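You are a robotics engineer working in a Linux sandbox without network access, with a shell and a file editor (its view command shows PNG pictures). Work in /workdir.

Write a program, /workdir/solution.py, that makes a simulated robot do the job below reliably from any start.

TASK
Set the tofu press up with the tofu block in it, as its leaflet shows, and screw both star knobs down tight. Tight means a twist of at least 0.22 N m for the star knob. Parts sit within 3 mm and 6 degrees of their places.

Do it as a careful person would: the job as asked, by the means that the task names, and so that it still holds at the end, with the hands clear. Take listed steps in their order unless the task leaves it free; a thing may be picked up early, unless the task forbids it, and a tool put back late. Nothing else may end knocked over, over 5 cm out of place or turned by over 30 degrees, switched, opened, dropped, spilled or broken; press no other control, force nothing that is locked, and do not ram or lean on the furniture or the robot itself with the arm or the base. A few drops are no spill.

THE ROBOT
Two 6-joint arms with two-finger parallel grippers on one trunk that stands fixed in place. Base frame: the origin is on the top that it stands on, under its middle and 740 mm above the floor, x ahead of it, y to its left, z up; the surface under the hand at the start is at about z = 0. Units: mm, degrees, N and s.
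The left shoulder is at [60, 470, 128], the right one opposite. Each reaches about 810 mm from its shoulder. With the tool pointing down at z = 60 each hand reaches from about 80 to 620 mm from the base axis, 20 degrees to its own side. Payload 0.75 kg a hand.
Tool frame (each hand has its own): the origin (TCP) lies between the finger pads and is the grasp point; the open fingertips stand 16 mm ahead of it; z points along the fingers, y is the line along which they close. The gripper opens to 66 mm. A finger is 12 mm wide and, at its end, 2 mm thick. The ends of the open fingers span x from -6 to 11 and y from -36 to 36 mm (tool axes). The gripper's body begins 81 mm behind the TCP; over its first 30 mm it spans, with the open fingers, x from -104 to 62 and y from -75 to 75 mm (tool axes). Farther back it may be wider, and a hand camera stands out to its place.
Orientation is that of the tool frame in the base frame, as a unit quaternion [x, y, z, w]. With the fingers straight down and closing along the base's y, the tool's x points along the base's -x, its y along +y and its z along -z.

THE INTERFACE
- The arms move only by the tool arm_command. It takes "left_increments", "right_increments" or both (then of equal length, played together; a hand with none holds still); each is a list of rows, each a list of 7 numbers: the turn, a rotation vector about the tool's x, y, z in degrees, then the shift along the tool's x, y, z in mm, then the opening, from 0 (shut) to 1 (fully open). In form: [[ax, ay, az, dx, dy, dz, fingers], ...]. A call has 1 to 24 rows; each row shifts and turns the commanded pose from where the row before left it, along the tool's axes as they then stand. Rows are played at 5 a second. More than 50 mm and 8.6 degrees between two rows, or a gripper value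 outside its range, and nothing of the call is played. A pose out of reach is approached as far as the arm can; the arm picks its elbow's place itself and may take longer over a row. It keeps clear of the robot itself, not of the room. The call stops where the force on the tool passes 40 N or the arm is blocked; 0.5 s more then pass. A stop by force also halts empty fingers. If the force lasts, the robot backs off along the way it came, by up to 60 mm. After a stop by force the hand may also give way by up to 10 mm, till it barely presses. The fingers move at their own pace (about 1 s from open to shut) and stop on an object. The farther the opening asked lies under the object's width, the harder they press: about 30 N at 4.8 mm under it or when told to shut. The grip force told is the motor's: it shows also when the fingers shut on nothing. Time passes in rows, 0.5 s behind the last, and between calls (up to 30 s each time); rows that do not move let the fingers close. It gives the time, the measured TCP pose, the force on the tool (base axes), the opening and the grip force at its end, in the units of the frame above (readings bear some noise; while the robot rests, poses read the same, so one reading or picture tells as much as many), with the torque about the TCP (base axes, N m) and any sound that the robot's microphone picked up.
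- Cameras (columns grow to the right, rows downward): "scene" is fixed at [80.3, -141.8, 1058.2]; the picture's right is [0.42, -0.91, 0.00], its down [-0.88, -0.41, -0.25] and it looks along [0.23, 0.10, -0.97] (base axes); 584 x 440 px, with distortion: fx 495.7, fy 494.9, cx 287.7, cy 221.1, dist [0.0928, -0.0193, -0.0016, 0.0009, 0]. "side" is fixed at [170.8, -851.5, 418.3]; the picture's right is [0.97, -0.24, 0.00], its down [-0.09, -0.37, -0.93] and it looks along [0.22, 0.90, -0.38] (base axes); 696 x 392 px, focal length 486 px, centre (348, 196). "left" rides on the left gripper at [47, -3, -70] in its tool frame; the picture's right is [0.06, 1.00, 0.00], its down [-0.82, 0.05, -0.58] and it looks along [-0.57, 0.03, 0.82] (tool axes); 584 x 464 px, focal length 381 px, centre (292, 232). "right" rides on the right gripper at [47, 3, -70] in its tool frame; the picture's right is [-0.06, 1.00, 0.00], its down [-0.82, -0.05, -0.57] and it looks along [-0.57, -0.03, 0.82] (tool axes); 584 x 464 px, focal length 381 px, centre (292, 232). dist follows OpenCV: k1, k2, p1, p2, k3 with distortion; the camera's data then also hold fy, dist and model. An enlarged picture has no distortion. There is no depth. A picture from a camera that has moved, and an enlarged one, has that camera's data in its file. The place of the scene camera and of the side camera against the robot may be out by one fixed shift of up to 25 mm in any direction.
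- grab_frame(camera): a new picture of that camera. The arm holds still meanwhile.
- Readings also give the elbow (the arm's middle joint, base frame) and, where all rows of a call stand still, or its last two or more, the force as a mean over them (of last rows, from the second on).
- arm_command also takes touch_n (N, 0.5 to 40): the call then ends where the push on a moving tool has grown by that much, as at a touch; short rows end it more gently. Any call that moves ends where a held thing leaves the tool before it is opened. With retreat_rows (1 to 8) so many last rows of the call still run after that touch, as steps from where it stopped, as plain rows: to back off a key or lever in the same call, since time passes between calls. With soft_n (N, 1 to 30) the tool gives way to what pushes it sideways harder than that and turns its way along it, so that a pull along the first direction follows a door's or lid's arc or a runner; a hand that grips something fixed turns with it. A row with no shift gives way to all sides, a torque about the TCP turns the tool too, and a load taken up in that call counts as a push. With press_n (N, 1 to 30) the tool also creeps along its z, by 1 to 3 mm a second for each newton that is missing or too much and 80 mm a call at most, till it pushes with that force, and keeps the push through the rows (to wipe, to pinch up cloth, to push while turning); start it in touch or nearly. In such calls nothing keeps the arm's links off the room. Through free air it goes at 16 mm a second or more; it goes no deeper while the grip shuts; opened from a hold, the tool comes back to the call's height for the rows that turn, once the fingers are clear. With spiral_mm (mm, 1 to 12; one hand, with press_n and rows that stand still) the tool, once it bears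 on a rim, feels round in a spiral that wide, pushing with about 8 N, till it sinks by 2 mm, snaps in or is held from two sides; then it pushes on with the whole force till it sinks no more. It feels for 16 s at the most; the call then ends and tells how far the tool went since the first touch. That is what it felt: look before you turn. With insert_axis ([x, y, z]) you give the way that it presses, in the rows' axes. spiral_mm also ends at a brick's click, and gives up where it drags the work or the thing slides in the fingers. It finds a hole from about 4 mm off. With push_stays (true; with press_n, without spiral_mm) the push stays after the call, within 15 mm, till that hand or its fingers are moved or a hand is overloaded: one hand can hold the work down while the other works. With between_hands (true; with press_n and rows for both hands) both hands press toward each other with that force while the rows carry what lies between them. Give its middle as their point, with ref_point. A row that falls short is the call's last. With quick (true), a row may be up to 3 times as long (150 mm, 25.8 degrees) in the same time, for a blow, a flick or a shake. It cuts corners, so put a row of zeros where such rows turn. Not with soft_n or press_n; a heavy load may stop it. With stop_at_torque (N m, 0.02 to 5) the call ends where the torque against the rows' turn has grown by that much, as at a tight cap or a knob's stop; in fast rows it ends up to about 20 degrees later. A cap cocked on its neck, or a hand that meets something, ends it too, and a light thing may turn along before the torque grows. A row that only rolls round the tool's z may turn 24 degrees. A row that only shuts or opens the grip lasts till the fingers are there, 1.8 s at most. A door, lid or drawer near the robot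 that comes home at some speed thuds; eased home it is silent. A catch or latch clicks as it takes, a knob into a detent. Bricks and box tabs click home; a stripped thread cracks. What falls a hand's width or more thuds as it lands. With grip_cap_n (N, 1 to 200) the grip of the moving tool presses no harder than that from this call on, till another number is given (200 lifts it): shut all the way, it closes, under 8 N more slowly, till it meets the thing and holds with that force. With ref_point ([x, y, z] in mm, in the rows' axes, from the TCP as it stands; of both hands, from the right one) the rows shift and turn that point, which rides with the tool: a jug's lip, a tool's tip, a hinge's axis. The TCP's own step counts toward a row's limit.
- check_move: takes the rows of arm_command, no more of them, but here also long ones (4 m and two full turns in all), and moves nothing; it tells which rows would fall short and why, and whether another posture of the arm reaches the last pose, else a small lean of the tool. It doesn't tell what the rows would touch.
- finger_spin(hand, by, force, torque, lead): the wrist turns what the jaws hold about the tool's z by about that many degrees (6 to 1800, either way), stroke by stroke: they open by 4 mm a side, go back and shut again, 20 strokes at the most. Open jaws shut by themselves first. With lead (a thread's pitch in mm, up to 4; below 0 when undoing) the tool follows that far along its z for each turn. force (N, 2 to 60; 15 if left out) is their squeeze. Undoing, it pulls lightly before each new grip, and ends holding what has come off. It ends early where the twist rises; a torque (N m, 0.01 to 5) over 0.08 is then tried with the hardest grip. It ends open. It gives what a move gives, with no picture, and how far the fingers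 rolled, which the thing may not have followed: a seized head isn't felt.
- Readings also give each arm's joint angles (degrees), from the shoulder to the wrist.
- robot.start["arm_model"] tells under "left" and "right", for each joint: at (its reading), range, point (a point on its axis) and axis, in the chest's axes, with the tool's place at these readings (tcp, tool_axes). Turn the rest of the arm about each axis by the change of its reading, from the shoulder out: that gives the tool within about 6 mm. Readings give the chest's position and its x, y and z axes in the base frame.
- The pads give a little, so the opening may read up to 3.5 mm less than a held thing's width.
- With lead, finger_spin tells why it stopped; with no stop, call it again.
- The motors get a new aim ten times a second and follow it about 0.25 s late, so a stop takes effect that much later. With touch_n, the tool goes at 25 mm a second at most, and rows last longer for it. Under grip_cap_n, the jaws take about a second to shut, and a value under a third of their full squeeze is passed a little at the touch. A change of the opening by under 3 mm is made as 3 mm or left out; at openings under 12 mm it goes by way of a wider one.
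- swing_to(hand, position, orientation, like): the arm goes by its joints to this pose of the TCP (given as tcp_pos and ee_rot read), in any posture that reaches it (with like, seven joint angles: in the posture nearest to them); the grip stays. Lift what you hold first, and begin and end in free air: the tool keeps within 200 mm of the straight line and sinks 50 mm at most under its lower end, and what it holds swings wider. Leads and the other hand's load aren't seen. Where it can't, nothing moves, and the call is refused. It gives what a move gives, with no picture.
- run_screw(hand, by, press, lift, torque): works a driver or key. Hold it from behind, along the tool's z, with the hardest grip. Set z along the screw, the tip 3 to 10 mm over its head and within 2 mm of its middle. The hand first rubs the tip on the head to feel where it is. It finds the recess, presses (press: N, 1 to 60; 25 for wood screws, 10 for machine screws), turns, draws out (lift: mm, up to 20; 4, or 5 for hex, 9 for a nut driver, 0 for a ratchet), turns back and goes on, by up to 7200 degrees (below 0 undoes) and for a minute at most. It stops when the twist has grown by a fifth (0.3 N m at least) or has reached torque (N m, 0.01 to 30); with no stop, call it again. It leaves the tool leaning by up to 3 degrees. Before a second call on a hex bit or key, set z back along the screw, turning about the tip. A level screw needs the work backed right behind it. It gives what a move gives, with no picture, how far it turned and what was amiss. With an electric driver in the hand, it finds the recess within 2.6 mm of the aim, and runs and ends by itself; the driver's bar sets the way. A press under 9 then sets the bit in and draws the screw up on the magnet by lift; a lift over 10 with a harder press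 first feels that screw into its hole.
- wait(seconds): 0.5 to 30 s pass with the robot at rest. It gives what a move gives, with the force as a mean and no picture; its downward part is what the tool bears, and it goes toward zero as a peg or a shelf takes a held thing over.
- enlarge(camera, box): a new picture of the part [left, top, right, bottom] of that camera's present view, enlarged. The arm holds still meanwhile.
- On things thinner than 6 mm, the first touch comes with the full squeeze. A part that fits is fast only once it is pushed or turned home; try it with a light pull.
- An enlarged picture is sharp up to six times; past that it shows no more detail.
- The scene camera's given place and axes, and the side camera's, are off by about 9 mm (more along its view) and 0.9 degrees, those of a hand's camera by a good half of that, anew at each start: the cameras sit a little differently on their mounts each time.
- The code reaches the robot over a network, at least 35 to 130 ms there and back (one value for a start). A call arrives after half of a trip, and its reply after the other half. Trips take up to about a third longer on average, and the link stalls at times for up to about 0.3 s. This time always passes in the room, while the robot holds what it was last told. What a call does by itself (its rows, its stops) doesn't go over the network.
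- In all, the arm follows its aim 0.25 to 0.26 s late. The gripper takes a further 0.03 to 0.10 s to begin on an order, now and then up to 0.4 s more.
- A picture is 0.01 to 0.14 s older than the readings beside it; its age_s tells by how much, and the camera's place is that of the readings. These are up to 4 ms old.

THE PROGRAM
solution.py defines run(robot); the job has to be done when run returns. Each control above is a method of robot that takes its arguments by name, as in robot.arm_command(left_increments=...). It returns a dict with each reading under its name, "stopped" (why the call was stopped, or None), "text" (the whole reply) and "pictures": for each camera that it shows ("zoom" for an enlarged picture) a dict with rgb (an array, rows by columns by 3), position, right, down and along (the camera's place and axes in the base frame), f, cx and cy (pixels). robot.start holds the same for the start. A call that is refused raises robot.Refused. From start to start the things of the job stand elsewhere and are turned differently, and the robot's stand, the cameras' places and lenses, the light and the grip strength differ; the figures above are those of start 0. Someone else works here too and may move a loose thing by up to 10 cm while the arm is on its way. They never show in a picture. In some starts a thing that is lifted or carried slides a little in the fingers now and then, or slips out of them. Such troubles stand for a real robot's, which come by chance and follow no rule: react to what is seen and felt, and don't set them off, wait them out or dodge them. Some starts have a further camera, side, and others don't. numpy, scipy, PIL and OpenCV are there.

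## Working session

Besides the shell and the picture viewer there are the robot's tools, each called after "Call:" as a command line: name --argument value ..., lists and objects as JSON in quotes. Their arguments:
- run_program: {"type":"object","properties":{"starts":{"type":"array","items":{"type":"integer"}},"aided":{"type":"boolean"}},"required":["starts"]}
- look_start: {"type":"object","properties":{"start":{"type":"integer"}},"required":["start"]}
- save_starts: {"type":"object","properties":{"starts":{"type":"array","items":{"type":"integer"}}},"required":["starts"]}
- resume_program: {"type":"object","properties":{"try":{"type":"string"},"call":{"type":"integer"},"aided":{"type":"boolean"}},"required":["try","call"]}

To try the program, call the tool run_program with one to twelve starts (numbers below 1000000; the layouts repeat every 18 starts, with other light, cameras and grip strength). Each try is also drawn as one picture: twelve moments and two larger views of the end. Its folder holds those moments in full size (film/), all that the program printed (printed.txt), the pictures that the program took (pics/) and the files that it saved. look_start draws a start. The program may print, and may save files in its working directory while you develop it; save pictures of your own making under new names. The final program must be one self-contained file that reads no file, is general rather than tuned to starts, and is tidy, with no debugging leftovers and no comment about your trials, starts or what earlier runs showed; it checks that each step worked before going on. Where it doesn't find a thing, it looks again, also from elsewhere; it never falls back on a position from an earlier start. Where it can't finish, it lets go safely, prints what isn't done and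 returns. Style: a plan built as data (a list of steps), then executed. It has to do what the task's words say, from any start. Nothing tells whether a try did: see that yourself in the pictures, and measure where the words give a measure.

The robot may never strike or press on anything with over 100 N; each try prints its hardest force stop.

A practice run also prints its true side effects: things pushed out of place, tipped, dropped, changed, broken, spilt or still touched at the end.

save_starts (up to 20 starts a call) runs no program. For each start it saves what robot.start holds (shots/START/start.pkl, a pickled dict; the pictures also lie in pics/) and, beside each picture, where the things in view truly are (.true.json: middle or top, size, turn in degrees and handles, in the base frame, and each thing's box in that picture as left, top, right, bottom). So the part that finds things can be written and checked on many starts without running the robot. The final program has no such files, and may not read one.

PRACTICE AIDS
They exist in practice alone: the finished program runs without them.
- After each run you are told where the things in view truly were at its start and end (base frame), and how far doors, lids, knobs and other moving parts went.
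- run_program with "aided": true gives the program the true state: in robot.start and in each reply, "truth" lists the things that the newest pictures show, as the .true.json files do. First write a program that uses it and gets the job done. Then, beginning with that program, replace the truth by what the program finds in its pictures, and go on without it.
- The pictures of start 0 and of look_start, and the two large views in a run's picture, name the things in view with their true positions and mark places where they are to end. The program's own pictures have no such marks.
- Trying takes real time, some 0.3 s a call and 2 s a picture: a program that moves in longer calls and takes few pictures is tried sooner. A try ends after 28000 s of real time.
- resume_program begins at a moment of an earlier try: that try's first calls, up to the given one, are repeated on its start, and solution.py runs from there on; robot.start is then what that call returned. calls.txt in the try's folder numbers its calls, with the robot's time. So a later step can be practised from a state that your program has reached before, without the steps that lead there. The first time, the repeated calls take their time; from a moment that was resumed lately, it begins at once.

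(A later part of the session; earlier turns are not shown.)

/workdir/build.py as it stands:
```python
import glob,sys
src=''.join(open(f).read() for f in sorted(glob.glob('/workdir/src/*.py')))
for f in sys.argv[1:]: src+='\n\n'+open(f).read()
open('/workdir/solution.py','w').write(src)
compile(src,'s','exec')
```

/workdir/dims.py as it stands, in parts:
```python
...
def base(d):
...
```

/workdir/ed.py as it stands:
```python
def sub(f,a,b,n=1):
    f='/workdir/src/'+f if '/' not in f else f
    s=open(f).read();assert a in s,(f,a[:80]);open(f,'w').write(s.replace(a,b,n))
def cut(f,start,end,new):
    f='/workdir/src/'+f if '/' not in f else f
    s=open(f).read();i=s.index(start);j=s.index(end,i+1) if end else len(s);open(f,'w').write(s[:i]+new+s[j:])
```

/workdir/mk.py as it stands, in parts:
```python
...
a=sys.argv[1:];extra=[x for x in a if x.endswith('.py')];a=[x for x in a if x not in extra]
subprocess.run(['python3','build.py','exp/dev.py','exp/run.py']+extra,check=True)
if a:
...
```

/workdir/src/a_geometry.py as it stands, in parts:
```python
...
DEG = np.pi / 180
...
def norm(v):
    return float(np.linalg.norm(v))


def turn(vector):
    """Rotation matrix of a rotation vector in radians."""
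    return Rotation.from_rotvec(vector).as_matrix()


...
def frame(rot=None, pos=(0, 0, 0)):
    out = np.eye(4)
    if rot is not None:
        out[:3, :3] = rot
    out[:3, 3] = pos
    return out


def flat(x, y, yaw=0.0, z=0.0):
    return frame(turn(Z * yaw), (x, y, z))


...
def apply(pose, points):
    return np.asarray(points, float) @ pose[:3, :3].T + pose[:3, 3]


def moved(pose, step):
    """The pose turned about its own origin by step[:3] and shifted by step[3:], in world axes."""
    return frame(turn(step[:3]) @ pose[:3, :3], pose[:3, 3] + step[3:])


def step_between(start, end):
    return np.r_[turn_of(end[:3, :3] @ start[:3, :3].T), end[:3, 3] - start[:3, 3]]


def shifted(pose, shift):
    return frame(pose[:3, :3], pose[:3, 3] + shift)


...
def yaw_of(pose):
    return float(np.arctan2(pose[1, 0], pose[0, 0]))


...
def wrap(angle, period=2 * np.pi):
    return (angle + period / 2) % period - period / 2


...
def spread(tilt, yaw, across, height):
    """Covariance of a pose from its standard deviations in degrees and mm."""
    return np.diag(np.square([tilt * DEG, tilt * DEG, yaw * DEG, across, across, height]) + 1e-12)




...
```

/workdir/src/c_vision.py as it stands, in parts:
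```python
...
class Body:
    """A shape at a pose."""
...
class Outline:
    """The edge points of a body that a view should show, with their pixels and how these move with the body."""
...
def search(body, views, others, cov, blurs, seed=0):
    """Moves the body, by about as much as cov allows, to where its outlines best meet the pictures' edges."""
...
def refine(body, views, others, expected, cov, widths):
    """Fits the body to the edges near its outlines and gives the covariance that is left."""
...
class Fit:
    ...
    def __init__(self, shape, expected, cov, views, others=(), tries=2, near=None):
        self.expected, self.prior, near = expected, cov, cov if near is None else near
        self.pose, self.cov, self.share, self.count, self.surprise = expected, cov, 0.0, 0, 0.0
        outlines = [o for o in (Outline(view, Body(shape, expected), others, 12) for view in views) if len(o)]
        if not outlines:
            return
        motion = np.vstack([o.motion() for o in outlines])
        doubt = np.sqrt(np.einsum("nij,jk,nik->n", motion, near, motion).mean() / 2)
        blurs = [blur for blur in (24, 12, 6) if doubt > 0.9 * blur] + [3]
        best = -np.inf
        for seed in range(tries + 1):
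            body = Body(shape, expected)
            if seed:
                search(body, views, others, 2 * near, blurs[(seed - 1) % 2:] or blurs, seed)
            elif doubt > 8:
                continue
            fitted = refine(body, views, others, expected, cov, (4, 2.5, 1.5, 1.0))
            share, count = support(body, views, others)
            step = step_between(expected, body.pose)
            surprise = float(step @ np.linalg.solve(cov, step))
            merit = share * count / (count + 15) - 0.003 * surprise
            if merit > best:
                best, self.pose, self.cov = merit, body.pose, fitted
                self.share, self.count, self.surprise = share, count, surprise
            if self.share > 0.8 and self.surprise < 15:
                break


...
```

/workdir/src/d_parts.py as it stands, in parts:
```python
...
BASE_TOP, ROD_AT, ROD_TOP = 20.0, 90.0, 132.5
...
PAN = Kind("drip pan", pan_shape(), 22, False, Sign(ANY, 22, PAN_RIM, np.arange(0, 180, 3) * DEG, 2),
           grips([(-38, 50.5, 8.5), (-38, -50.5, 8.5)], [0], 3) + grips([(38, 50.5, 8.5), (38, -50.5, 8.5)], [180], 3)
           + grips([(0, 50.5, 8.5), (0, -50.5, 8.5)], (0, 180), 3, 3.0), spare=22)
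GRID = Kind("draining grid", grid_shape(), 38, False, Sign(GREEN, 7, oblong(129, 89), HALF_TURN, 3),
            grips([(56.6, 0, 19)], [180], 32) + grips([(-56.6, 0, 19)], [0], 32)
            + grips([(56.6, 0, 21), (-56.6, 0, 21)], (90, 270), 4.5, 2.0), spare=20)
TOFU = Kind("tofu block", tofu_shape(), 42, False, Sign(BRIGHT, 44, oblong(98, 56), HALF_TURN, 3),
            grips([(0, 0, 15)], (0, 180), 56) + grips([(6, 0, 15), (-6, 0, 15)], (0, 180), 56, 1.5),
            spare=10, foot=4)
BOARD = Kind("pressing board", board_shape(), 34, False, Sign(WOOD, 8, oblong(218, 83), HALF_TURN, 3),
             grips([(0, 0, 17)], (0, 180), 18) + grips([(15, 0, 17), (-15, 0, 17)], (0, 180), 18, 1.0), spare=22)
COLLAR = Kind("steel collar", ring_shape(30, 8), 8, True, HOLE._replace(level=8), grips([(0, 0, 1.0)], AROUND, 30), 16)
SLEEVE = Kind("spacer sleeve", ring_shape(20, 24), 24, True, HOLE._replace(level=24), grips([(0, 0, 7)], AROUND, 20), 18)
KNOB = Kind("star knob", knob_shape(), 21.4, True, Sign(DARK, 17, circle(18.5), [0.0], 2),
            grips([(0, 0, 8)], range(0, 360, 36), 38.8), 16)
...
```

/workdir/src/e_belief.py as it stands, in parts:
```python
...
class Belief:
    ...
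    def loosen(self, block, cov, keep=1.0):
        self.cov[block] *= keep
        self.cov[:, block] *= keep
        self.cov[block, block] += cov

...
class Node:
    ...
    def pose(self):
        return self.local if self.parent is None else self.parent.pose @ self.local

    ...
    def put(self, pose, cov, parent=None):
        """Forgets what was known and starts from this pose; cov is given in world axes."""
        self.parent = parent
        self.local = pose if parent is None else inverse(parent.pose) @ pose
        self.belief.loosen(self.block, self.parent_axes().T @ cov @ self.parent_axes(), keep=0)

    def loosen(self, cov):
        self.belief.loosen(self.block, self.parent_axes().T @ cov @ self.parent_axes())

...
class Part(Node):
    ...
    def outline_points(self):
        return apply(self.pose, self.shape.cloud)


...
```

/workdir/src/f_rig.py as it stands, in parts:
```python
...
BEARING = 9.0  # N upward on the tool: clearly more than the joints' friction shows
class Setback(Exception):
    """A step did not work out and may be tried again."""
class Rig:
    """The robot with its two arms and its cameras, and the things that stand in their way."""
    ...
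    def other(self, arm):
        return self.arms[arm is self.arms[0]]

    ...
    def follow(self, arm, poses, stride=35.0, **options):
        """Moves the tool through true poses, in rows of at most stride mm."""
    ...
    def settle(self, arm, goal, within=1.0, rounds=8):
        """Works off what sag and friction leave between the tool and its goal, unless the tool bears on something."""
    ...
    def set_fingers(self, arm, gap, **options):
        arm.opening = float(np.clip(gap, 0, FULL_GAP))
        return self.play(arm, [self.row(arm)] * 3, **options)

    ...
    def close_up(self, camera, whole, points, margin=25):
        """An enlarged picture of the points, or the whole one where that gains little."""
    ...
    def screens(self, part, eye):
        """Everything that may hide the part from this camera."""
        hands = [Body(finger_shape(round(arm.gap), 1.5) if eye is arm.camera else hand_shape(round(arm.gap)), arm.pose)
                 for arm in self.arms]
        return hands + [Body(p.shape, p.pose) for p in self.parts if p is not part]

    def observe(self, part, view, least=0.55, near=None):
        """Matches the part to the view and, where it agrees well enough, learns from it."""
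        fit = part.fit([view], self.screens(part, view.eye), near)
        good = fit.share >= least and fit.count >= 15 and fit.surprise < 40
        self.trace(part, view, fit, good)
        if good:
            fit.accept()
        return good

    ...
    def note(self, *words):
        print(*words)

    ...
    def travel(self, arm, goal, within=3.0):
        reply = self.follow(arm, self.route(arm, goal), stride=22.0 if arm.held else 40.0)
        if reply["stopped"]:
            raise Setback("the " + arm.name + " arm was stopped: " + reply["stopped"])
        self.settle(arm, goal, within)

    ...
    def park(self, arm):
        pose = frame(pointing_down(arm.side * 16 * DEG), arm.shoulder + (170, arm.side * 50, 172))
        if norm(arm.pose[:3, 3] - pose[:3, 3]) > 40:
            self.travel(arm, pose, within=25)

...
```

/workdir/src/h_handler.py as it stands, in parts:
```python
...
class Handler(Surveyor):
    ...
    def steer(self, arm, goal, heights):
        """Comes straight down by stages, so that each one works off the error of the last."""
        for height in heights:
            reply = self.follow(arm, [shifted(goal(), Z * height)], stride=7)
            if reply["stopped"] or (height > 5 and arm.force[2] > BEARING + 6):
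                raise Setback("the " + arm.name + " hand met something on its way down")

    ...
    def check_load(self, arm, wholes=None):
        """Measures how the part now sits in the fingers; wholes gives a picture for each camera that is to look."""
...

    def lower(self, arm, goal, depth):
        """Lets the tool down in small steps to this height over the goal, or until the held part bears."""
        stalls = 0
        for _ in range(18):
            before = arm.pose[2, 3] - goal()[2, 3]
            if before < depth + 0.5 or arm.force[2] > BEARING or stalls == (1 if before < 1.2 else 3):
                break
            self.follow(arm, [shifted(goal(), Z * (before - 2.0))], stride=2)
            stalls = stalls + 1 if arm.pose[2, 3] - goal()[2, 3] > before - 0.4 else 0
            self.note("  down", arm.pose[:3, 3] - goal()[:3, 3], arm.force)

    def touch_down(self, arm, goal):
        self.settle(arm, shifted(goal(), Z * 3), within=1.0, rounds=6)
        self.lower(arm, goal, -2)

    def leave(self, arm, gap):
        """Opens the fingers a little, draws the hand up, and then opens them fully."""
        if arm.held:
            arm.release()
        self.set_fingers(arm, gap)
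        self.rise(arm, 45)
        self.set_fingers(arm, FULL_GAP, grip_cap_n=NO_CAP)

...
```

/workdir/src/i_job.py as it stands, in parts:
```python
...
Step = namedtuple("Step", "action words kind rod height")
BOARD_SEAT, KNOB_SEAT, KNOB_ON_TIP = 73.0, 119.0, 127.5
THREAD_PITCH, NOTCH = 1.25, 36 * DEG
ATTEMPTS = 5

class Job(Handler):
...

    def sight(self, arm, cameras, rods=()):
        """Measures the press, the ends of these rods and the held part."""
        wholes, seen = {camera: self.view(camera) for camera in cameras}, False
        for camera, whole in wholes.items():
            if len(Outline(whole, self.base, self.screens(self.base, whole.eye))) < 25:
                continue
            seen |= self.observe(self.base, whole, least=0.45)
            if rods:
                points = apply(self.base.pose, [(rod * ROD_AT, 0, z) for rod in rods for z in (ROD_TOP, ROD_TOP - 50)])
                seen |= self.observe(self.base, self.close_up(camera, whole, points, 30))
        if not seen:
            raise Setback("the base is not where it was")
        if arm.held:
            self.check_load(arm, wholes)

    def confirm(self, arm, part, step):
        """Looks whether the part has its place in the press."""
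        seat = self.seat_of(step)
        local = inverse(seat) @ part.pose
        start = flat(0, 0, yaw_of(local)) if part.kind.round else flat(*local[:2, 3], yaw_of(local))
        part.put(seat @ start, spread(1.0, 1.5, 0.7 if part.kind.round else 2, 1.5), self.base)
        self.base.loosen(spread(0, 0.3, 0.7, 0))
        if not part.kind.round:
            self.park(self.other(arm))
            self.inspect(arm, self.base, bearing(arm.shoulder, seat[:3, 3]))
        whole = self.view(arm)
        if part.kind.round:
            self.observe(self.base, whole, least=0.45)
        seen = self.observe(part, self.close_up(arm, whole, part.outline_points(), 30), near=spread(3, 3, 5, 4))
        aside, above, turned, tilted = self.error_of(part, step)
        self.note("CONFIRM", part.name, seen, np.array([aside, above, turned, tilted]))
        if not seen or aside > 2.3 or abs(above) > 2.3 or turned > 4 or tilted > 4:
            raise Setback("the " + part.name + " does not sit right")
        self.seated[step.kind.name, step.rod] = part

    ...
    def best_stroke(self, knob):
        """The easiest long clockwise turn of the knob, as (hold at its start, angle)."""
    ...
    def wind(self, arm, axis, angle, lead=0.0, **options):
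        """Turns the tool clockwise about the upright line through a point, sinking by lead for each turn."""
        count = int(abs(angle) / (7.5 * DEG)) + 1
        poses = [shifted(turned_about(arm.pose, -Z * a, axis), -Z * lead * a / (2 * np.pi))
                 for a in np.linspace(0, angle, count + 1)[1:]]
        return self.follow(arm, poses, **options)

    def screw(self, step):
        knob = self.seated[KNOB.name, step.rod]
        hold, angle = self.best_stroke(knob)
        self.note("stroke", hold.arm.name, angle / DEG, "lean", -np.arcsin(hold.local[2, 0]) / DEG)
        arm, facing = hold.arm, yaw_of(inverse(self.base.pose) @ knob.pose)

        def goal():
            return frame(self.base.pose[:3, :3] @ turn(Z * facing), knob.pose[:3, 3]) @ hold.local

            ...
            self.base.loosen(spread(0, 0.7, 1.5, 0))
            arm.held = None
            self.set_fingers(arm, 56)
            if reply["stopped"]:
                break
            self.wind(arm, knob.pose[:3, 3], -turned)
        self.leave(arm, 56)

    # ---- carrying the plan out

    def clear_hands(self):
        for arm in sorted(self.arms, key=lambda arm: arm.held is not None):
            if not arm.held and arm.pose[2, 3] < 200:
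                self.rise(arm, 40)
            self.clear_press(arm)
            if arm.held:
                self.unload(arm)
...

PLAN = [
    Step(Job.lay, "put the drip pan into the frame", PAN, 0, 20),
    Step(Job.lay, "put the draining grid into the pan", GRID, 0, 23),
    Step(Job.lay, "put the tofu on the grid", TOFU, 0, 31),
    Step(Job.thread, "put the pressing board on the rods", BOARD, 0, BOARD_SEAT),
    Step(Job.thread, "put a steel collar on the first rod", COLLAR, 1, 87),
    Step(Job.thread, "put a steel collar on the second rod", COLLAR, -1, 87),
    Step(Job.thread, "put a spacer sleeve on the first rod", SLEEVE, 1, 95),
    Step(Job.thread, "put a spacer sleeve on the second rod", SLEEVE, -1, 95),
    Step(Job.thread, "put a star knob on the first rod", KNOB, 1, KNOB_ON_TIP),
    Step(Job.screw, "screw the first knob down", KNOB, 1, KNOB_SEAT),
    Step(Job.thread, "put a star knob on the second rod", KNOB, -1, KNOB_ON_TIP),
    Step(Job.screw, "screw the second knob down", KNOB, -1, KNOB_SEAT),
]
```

View /workdir/tmp/a.jpg

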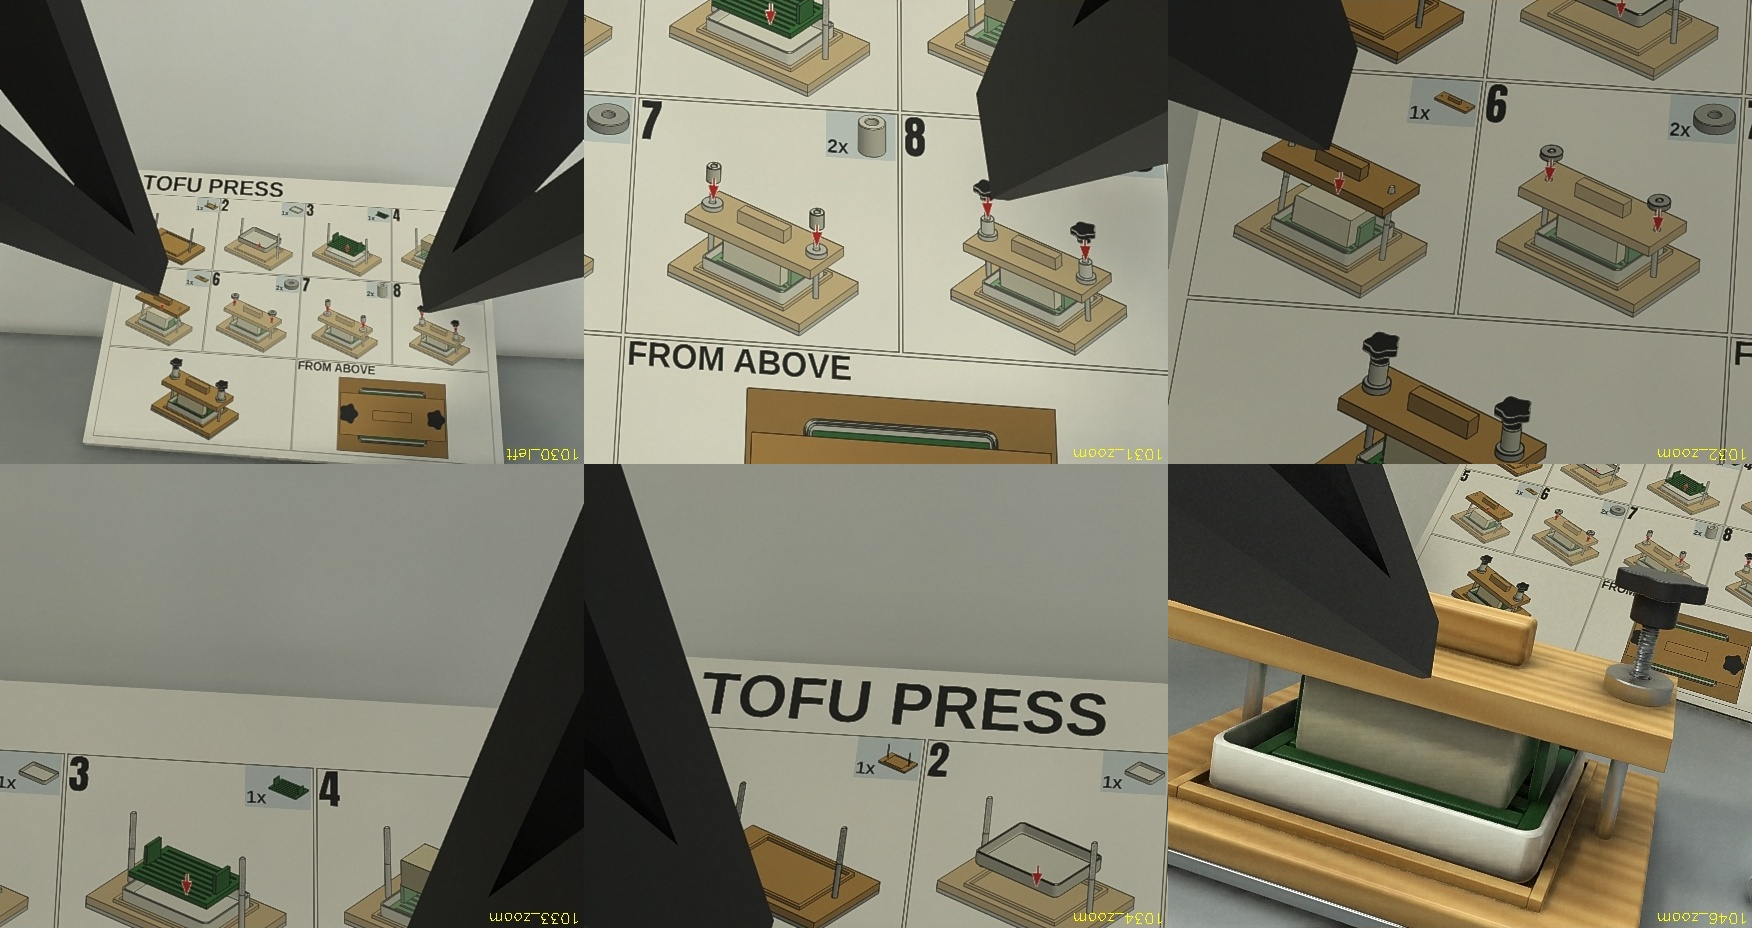

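```bash
cd /workdir && python3 - <<'EOF'
from ed import *
cut('c_vision.py','        doubt = np.sqrt(np.einsum("nij,jk,nik->n"','            fitted = refine(','''        best = -np.inf

        def doubt(spread_of_pose):
            return np.sqrt(np.einsum("nij,jk,nik->n", motion, spread_of_pose, motion).mean() / 2)

        scopes = [None] * int(min(doubt(cov), doubt(near)) < 12) + [cov] * int(doubt(cov) < 0.8 * doubt(near)) + [near] * tries
        for seed, scope in enumerate(scopes):
            body = Body(shape, expected)
            if scope is not None:
                blurs = [blur for blur in (24, 12, 6) if doubt(scope) > 0.9 * blur] + [3]
                search(body, views, others, 2 * scope, blurs[seed == len(scopes) - 1:] or blurs, seed)
''')
cut('h_handler.py','    def lower(','    def touch_down(','''    def lower(self, arm, goal, depth):
        """Lets the tool down in small steps to this height over the goal, or until the held part bears."""
        lag = 0.0
        while lag < 11 and arm.force[2] < BEARING:
            step = step_between(arm.pose, goal())
            if -step[5] < depth + 0.5 or (-step[5] < 1.2 and lag > 3):
                break
            sideways = step[3:5] * max(0.0, 1 - 0.6 / (norm(step[3:5]) + 1e-6))
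            before = arm.pose[2, 3]
            self.follow(arm, [moved(arm.pose, np.r_[0.5 * step[:3], sideways, -2.0])], stride=2)
            lag = max(0.0, lag + 2 - (before - arm.pose[2, 3]))
            self.note("  down", arm.pose[:3, 3] - goal()[:3, 3], arm.force, round(lag, 1))

''')
cut('i_job.py','    def sight(','    def confirm(','''    def landmarks(self):
        return [self.base] + [part for part in self.seated.values() if part.kind is BOARD]

    def sight(self, arm, cameras, rods=()):
        """Measures the press, the ends of these rods and the held part."""
        wholes, results = {camera: self.view(camera) for camera in cameras}, []
        for board in self.landmarks()[1:]:
            board.loosen(spread(0.1, 0.1, 0.2, 0.3))
        for camera, whole in wholes.items():
            results += [self.observe(part, whole, least=0.45) for part in self.landmarks() if self.shows(part, whole)]
            if rods:
                points = apply(self.base.pose, [(rod * ROD_AT, 0, z) for rod in rods for z in (ROD_TOP, ROD_TOP - 50)])
                view = self.close_up(camera, whole, points, 30)
                results += [self.observe(self.base, view)] if self.shows(self.base, view) else []
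        if results and not any(results):
            raise Setback("the base is not where it was")
        if arm.held:
            self.check_load(arm, wholes)

''')
sub('f_rig.py','''    def observe(self, part''','''    def shows(self, part, view):
        """Whether enough of the part should be in the view to measure it."""
        return len(Outline(view, part, self.screens(part, view.eye))) >= 25

    def observe(self, part''')
cut('i_job.py','    def screw(self, step):','    # ---- carrying the plan out','''    def track_knob(self, arm, knob):
        """Measures the knob on its rod, and with it where the press now stands."""
        whole = self.view(arm)
        for part in self.landmarks():
            part.loosen(spread(0, 0.5, 1.0, 0) if part is self.base else spread(0.2, 0.2, 0.3, 0.7))
            if self.shows(part, whole):
                self.observe(part, whole, least=0.45)
        if not self.observe(knob, self.close_up(arm, whole, knob.outline_points(), 30), near=spread(1, 12, 2, 2)):
            raise Setback("the star knob is not where it was")

    def stroke(self, arm, knob, grip, angle):
        """Grips the knob and turns it once; gives the angle turned and the twist that it took at the end."""
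        self.set_fingers(arm, 0)
        start, axis = arm.pose, knob.pose[:3, 3]
        if abs(arm.gap - grip.width + 2.5) > 3:
            self.set_fingers(arm, KNOB_GAP)
            raise Setback("the fingers missed the star knob")
        reply = self.wind(arm, axis, angle, THREAD_PITCH, stop_at_torque=SNUG)
        log = [round(arm.twist, 2)]
        for _ in range(40 if reply["stopped"] or -arm.twist > SNUG else 0):
            if -arm.twist > TIGHT:
                break
            reply = self.wind(arm, axis, 2 * DEG)
            log.append((round(wrap(yaw_of(start) - yaw_of(arm.pose) - angle / 2) / DEG + angle / 2 / DEG, 1), round(arm.twist, 2), reply.get("sound") or ""))
        turned, twist = wrap(yaw_of(start) - yaw_of(arm.pose) - angle / 2) + angle / 2, -arm.twist
        self.note("  turned", round(turned / DEG), log, "F", arm.force, "z", round(knob.local[2, 3], 1), "base", self.base.pose[:2, 3], round(yaw_of(self.base.pose) / DEG, 1), self.heights())
        if twist > SNUG:
            self.wind(arm, axis, -5 * DEG)
        self.set_fingers(arm, KNOB_GAP)
        return turned, twist

    def screw(self, step):
        """Turns the knob down to the step's height, or until it is tight."""
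        knob = self.seated[KNOB.name, step.rod]
        hold, angle = self.best_stroke(knob)
        self.note("stroke", hold.arm.name, angle / DEG, "lean", -np.arcsin(hold.local[2, 0]) / DEG)
        arm, facing = hold.arm, yaw_of(knob.local)

        def goal():
            spin = facing + wrap(yaw_of(knob.local) - facing, NOTCH)
            return frame(self.base.pose[:3, :3] @ turn(Z * spin), knob.pose[:3, 3]) @ hold.local

        self.park(self.other(arm))
        self.travel(arm, shifted(goal(), Z * 35))
        self.track_knob(arm, knob)
        self.set_fingers(arm, KNOB_GAP)
        self.steer(arm, goal, (20, 10, 3))
        for _ in range(int(14 * 2 * np.pi / angle)):
            self.track_knob(arm, knob)
            if knob.local[2, 3] < step.height:
                break
            self.settle(arm, goal(), within=1.0, rounds=5)
            turned, twist = self.stroke(arm, knob, hold.grip, angle)
            local = flat(step.rod * ROD_AT, 0, yaw_of(knob.local) - turned, knob.local[2, 3] - THREAD_PITCH * turned / (2 * np.pi))
            knob.put(self.base.pose @ local, spread(0.7, 5, 0.3, 0.7), self.base)
            if twist > TIGHT:
                break
            self.wind(arm, knob.pose[:3, 3], -(yaw_of(goal()) - yaw_of(arm.pose) + 0.5) % (-2 * np.pi) + 0.5)
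        else:
            raise Setback("the star knob does not get tight")
        self.leave(arm, KNOB_GAP)

''')
sub('i_job.py','-(yaw_of(goal()) - yaw_of(arm.pose) + 0.5) % (-2 * np.pi) + 0.5','wrap(yaw_of(arm.pose) - yaw_of(goal()) + turned) - turned')
sub('i_job.py','THREAD_PITCH, NOTCH = 1.25, 36 * DEG\n','THREAD_PITCH, NOTCH, KNOB_GAP = 1.25, 36 * DEG, 56\nSNUG, TIGHT = 0.16, 0.42  # N m as the wrist reads them, which is with its own friction\n')
sub('i_job.py','BOARD_SEAT, KNOB_SEAT, KNOB_ON_TIP = 73.0, 119.0, 127.5','BOARD_SEAT, KNOB_ON_TIP, KNOB_ON_SLEEVE = 73.6, 127.5, 121.0')
cut('i_job.py','PLAN = [','','''PLAN = [
    Step(Job.lay, "put the drip pan into the frame", PAN, 0, 20),
    Step(Job.lay, "put the draining grid into the pan", GRID, 0, 23.6),
    Step(Job.lay, "put the tofu on the grid", TOFU, 0, 31.6),
    Step(Job.thread, "put the pressing board on the rods", BOARD, 0, BOARD_SEAT),
    Step(Job.thread, "put a steel collar on the first rod", COLLAR, 1, 87.6),
    Step(Job.thread, "put a steel collar on the second rod", COLLAR, -1, 87.6),
    Step(Job.thread, "put a spacer sleeve on the first rod", SLEEVE, 1, 95.6),
    Step(Job.thread, "put a spacer sleeve on the second rod", SLEEVE, -1, 95.6),
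    Step(Job.thread, "put a star knob on the first rod", KNOB, 1, KNOB_ON_TIP),
    Step(Job.screw, "run the first knob down to its sleeve", KNOB, 1, KNOB_ON_SLEEVE),
    Step(Job.thread, "put a star knob on the second rod", KNOB, -1, KNOB_ON_TIP),
    Step(Job.screw, "run the second knob down to its sleeve", KNOB, -1, KNOB_ON_SLEEVE),
    Step(Job.screw, "screw the first knob tight", KNOB, 1, 0),
    Step(Job.screw, "screw the second knob tight", KNOB, -1, 0),
    Step(Job.screw, "try the first knob again", KNOB, 1, 0),
    Step(Job.screw, "try the second knob again", KNOB, -1, 0),
]
''')
open('exp/dev.py','a').write('''
def heights(self):
    r=getattr(self.robot,'last',None)
    if not r: return ''
    t=r['truth'];t=t['things'] if isinstance(t,dict) else t
    return ' '.join(x['name'].split()[-1][:3]+'%d'%x['foot_top_z'][0] for x in t if x['name'].split()[-1] in('board','sleeve','knob'))
Rig.heights=heights
''')
EOF
python3 mk.py
```

```text
(no output)
```

Call:
run_program --starts '[34,35,36,37]' --aided true

```text
start 34: the program ran to its end; ended at 1494 s after 1190 calls; force stops 0; side effects: none; picture: runs/029_start34/film.png
truly, at the start (base frame, mm): press base middle [241.0, 85.0, 66.0], turned -2.0 degrees; drip pan middle [327.0, 327.0, 11.0], turned -110.0 degrees; draining grid middle [41.0, 269.0, 19.0], turned -89.0 degrees; tofu block middle [225.0, 506.0, 25.0], turned -95.0 degrees; pressing board middle [322.0, -228.0, 17.0], turned -92.0 degrees; steel collar middle [84.0, -66.0, 4.0], turned 81.0 degrees; spacer sleeve middle [219.0, -195.0, 12.0], turned 67.0 degrees; steel collar middle [483.0, -279.0, 4.0], turned 70.0 degrees; spacer sleeve middle [313.0, -37.0, 12.0], turned 122.0 degrees; star knob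 middle [172.0, -141.0, 11.0], turned -152.0 degrees; star knob middle [28.0, -267.0, 11.0], turned 97.0 degrees; tofu press leaflet middle [520.0, 42.0, 133.0], turned -89.0 degrees
truly, at the end (base frame, mm): press base middle [239.0, 94.0, 66.0], turned -1.0 degrees; drip pan middle [240.0, 94.0, 31.0], turned -1.0 degrees; draining grid middle [240.0, 94.0, 43.0], turned -1.0 degrees; tofu block middle [240.0, 94.0, 51.0], turned 179.0 degrees; pressing board middle [240.0, 94.0, 87.0], turned -1.0 degrees; steel collar middle [330.0, 92.0, 88.0], turned 21.0 degrees; spacer sleeve middle [150.0, 95.0, 104.0], turned 111.0 degrees; steel collar middle [150.0, 96.0, 88.0], turned 89.0 degrees; spacer sleeve middle [330.0, 93.0, 104.0], turned 120.0 degrees; star knob middle [329.0, 92.0, 127.0], turned -86.0 degrees; star knob middle [149.0, 95.0, 130.0], turned 11.0 degrees; tofu dish middle [225.0, 506.0, 5.0], turned -95.0 degrees; salt pot middle [207.0, -740.0, 21.0], turned -90.0 degrees; oil cruet middle [317.0, -840.0, 46.0], turned -90.0 degrees

start 35: the program ran to its end; ended at 1344 s after 1047 calls; force stops 0; side effects: none; picture: runs/029_start35/film.png
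truly, at the start (base frame, mm): press base middle [259.0, 63.0, 66.0], turned -102.0 degrees; drip pan middle [378.0, 320.0, 11.0], turned -83.0 degrees; draining grid middle [136.0, 286.0, 19.0], turned 105.0 degrees; tofu block middle [269.0, 482.0, 25.0], turned -93.0 degrees; pressing board middle [414.0, -257.0, 17.0], turned 20.0 degrees; steel collar middle [391.0, 194.0, 4.0], turned 145.0 degrees; spacer sleeve middle [325.0, -426.0, 12.0], turned -127.0 degrees; steel collar middle [70.0, -253.0, 4.0], turned -120.0 degrees; spacer sleeve middle [419.0, 82.0, 12.0], turned -175.0 degrees; star knob middle [311.0, -120.0, 11.0], turned -144.0 degrees; star knob middle [239.0, -215.0, 11.0], turned 53.0 degrees; tofu press leaflet middle [576.0, 65.0, 133.0], turned -90.0 degrees
truly, at the end (base frame, mm): press base middle [256.0, 63.0, 66.0], turned -101.0 degrees; drip pan middle [257.0, 63.0, 31.0], turned -101.0 degrees; draining grid middle [257.0, 63.0, 43.0], turned 79.0 degrees; tofu block middle [257.0, 62.0, 51.0], turned 79.0 degrees; pressing board middle [256.0, 63.0, 87.0], turned 79.0 degrees; steel collar middle [272.0, 151.0, 88.0], turned 104.0 degrees; spacer sleeve middle [239.0, -25.0, 105.0], turned -53.0 degrees; steel collar middle [239.0, -25.0, 89.0], turned -151.0 degrees; spacer sleeve middle [272.0, 151.0, 104.0], turned -167.0 degrees; star knob middle [273.0, 151.0, 127.0], turned -51.0 degrees; star knob middle [239.0, -26.0, 130.0], turned 61.0 degrees; tofu dish middle [269.0, 481.0, 5.0], turned -93.0 degrees; salt pot middle [257.0, -740.0, 21.0], turned -90.0 degrees; juice glass middle [347.0, -740.0, 43.0], turned -90.0 degrees; oil cruet middle [367.0, -840.0, 46.0], turned -90.0 degrees

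start 36: the program ran to its end; ended at 1430 s after 1134 calls; force stops 0; side effects: none; picture: runs/029_start36/film.png
truly, at the start (base frame, mm): press base middle [406.0, 10.0, 66.0], turned -83.0 degrees; drip pan middle [366.0, 241.0, 11.0], turned -105.0 degrees; draining grid middle [153.0, 69.0, 19.0], turned -53.0 degrees; tofu block middle [410.0, 428.0, 25.0], turned -78.0 degrees; pressing board middle [441.0, -236.0, 17.0], turned -85.0 degrees; steel collar middle [252.0, -123.0, 4.0], turned 68.0 degrees; spacer sleeve middle [647.0, -235.0, 12.0], turned -127.0 degrees; steel collar middle [179.0, -302.0, 4.0], turned -48.0 degrees; spacer sleeve middle [275.0, -51.0, 12.0], turned -139.0 degrees; star knob middle [323.0, -210.0, 11.0], turned -86.0 degrees; star knob middle [381.0, -415.0, 11.0], turned -90.0 degrees; tofu press leaflet middle [613.0, 43.0, 133.0], turned -90.0 degrees
truly, at the end (base frame, mm): press base middle [401.0, 8.0, 66.0], turned -83.0 degrees; drip pan middle [402.0, 8.0, 31.0], turned -83.0 degrees; draining grid middle [402.0, 7.0, 43.0], turned -83.0 degrees; tofu block middle [402.0, 9.0, 53.0], turned -83.0 degrees; pressing board middle [402.0, 7.0, 91.0], turned -83.0 degrees; steel collar middle [412.0, -81.0, 92.0], turned 57.0 degrees; spacer sleeve middle [391.0, 97.0, 108.0], turned -50.0 degrees; steel collar middle [391.0, 98.0, 92.0], turned -27.0 degrees; spacer sleeve middle [412.0, -82.0, 108.0], turned -127.0 degrees; star knob middle [413.0, -81.0, 131.0], turned 17.0 degrees; star knob middle [390.0, 97.0, 131.0], turned 124.0 degrees; tofu dish middle [411.0, 428.0, 5.0], turned -78.0 degrees; salt pot middle [307.0, -790.0, 21.0], turned -90.0 degrees

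start 37: the program ran to its end; ended at 1626 s after 1239 calls; force stops 0; side effects: none; picture: runs/029_start37/film.png
truly, at the start (base frame, mm): press base middle [393.0, -30.0, 66.0], turned 100.0 degrees; drip pan middle [151.0, 35.0, 11.0], turned -79.0 degrees; draining grid middle [286.0, 256.0, 19.0], turned -64.0 degrees; tofu block middle [447.0, 409.0, 25.0], turned -65.0 degrees; pressing board middle [454.0, -301.0, 17.0], turned 92.0 degrees; steel collar middle [267.0, -81.0, 4.0], turned -26.0 degrees; spacer sleeve middle [247.0, 53.0, 12.0], turned 87.0 degrees; steel collar middle [372.0, -348.0, 4.0], turned 158.0 degrees; spacer sleeve middle [96.0, -200.0, 12.0], turned -141.0 degrees; star knob middle [189.0, -349.0, 11.0], turned -107.0 degrees; star knob middle [348.0, -231.0, 11.0], turned -116.0 degrees; tofu press leaflet middle [609.0, 53.0, 133.0], turned -92.0 degrees; tofu dish middle [447.0, 409.0, 5.0], turned -65.0 degrees
truly, at the end (base frame, mm): press base middle [386.0, -28.0, 66.0], turned 102.0 degrees; drip pan middle [388.0, -27.0, 31.0], turned -78.0 degrees; draining grid middle [389.0, -29.0, 43.0], turned -79.0 degrees; tofu block middle [387.0, -30.0, 51.0], turned 102.0 degrees; pressing board middle [387.0, -28.0, 87.0], turned 102.0 degrees; steel collar middle [368.0, 60.0, 88.0], turned -29.0 degrees; spacer sleeve middle [368.0, 60.0, 104.0], turned 99.0 degrees; steel collar middle [405.0, -117.0, 88.0], turned -175.0 degrees; spacer sleeve middle [405.0, -116.0, 104.0], turned 179.0 degrees; star knob middle [368.0, 60.0, 130.0], turned -60.0 degrees; star knob middle [404.0, -116.0, 127.0], turned 86.0 degrees; tofu dish middle [447.0, 409.0, 5.0], turned -65.0 degrees; salt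 pot middle [307.0, -790.0, 21.0], turned -90.0 degrees
```

```bash
cd /workdir; for s in 34 35 36 37; do echo "--- $s"; ./lg 029_start$s 3000 | grep "Setback\|LOST\|GAVE\|NOWAY\|Error\|CONFIRM.*False\|line \|# ==" | cut -c1-150 | awk '/# ==/{last=$0;next}{if(last)print last;last="";print}END{if(last)print last}'; done
```

```text
--- 34
# == 0 put the drip pan into the frame call 60 cpu 7
# Setback: the drip pan sits awkwardly in the fingers
# == 5 put a steel collar on the second rod call 431 cpu 22
# Setback: the steel collar is not where it was
# Setback: the steel collar has shifted in the fingers
# == 15 try the second knob again call 1163 cpu 49
--- 35
# == 0 put the drip pan into the frame call 58 cpu 7
# Setback: the drip pan sits awkwardly in the fingers
# == 3 put the pressing board on the rods call 263 cpu 15
# Setback: the pressing board is not where it was
# == 15 try the second knob again call 1022 cpu 45
--- 36
# == 3 put the pressing board on the rods call 195 cpu 14
# Setback: the pressing board does not sit right
# == 15 try the second knob again call 1109 cpu 58
--- 37
# == 1 put the draining grid into the pan call 100 cpu 11
# Setback: the draining grid is not where it was
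# Setback: the draining grid does not sit right
# LOST draining grid [170.96 -55.53 168.66] 0.0 stopped in row 8 (right hand): the held thing left the tool; the commanded pose is now the measured on
# Setback: the draining grid slipped out of the fingers
# == 15 try the second knob again call 1212 cpu 70
```

```bash
cd /workdir; ls; wc -l src/*.py exp/*.py; cat lg; cat mk.py
```

```text
build.py
cal.py
cal2.py
cal3.py
devlib.py
dims.py
dims2.py
ed.py
exp
fing.py
fit1.py
lg
mk.py
mont.py
old
pics
plan_test.py
replay1.py
runs
shots
smoke.py
solution.py
src
start0
t1.py
t2.py
t3.py
t4.py
t5.py
t6.py
tmp
tools_list.py
tools_mont.py
tools_reach.py
   112 src/a_geometry.py
   126 src/b_shapes.py
   336 src/c_vision.py
   179 src/d_parts.py
   189 src/e_belief.py
   250 src/f_rig.py
   118 src/g_survey.py
   257 src/h_handler.py
   269 src/i_job.py
    35 exp/base0.py
    35 exp/common.py
    37 exp/dev.py
    57 exp/e1.py
    64 exp/e2.py
    64 exp/e3.py
    44 exp/e4.py
    20 exp/e5.py
    32 exp/e6.py
    26 exp/e7.py
    15 exp/e8.py
    13 exp/e9.py
    43 exp/run.py
    13 exp/t_fric.py
    19 exp/t_side.py
     7 exp/t_tofu.py
    29 exp/t_tofu2.py
    17 exp/t_tofu3.py
  2406 total
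#!/bin/bash
# lg RUN [lines]: tail of fits + traceback
tail -n ${2:-30} runs/$1/fits.txt | cut -c1-230 | sed 's/  */ /g'
sed 's/ *$//' runs/$1/printed.txt | grep -A12 Traceback | grep -v '^ *[~^]*$' | cut -c1-200
"""mk.py [run_dir step] [extra files]: builds the dev program, resuming from a saved state if given."""
import sys,subprocess,base64,zlib,pickle
a=sys.argv[1:];extra=[x for x in a if x.endswith('.py')];a=[x for x in a if x not in extra]
subprocess.run(['python3','build.py','exp/dev.py','exp/run.py']+extra,check=True)
if a:
    raw=open(f'runs/{a[0]}/state{a[1]}.pkl','rb').read()
    s=open('solution.py').read().replace('RESUME=None','RESUME=%r'%base64.b64encode(zlib.compress(raw)).decode());open('solution.py','w').write(s)
    print('resume try',a[0],'call',pickle.loads(raw)[1]['n'])
```

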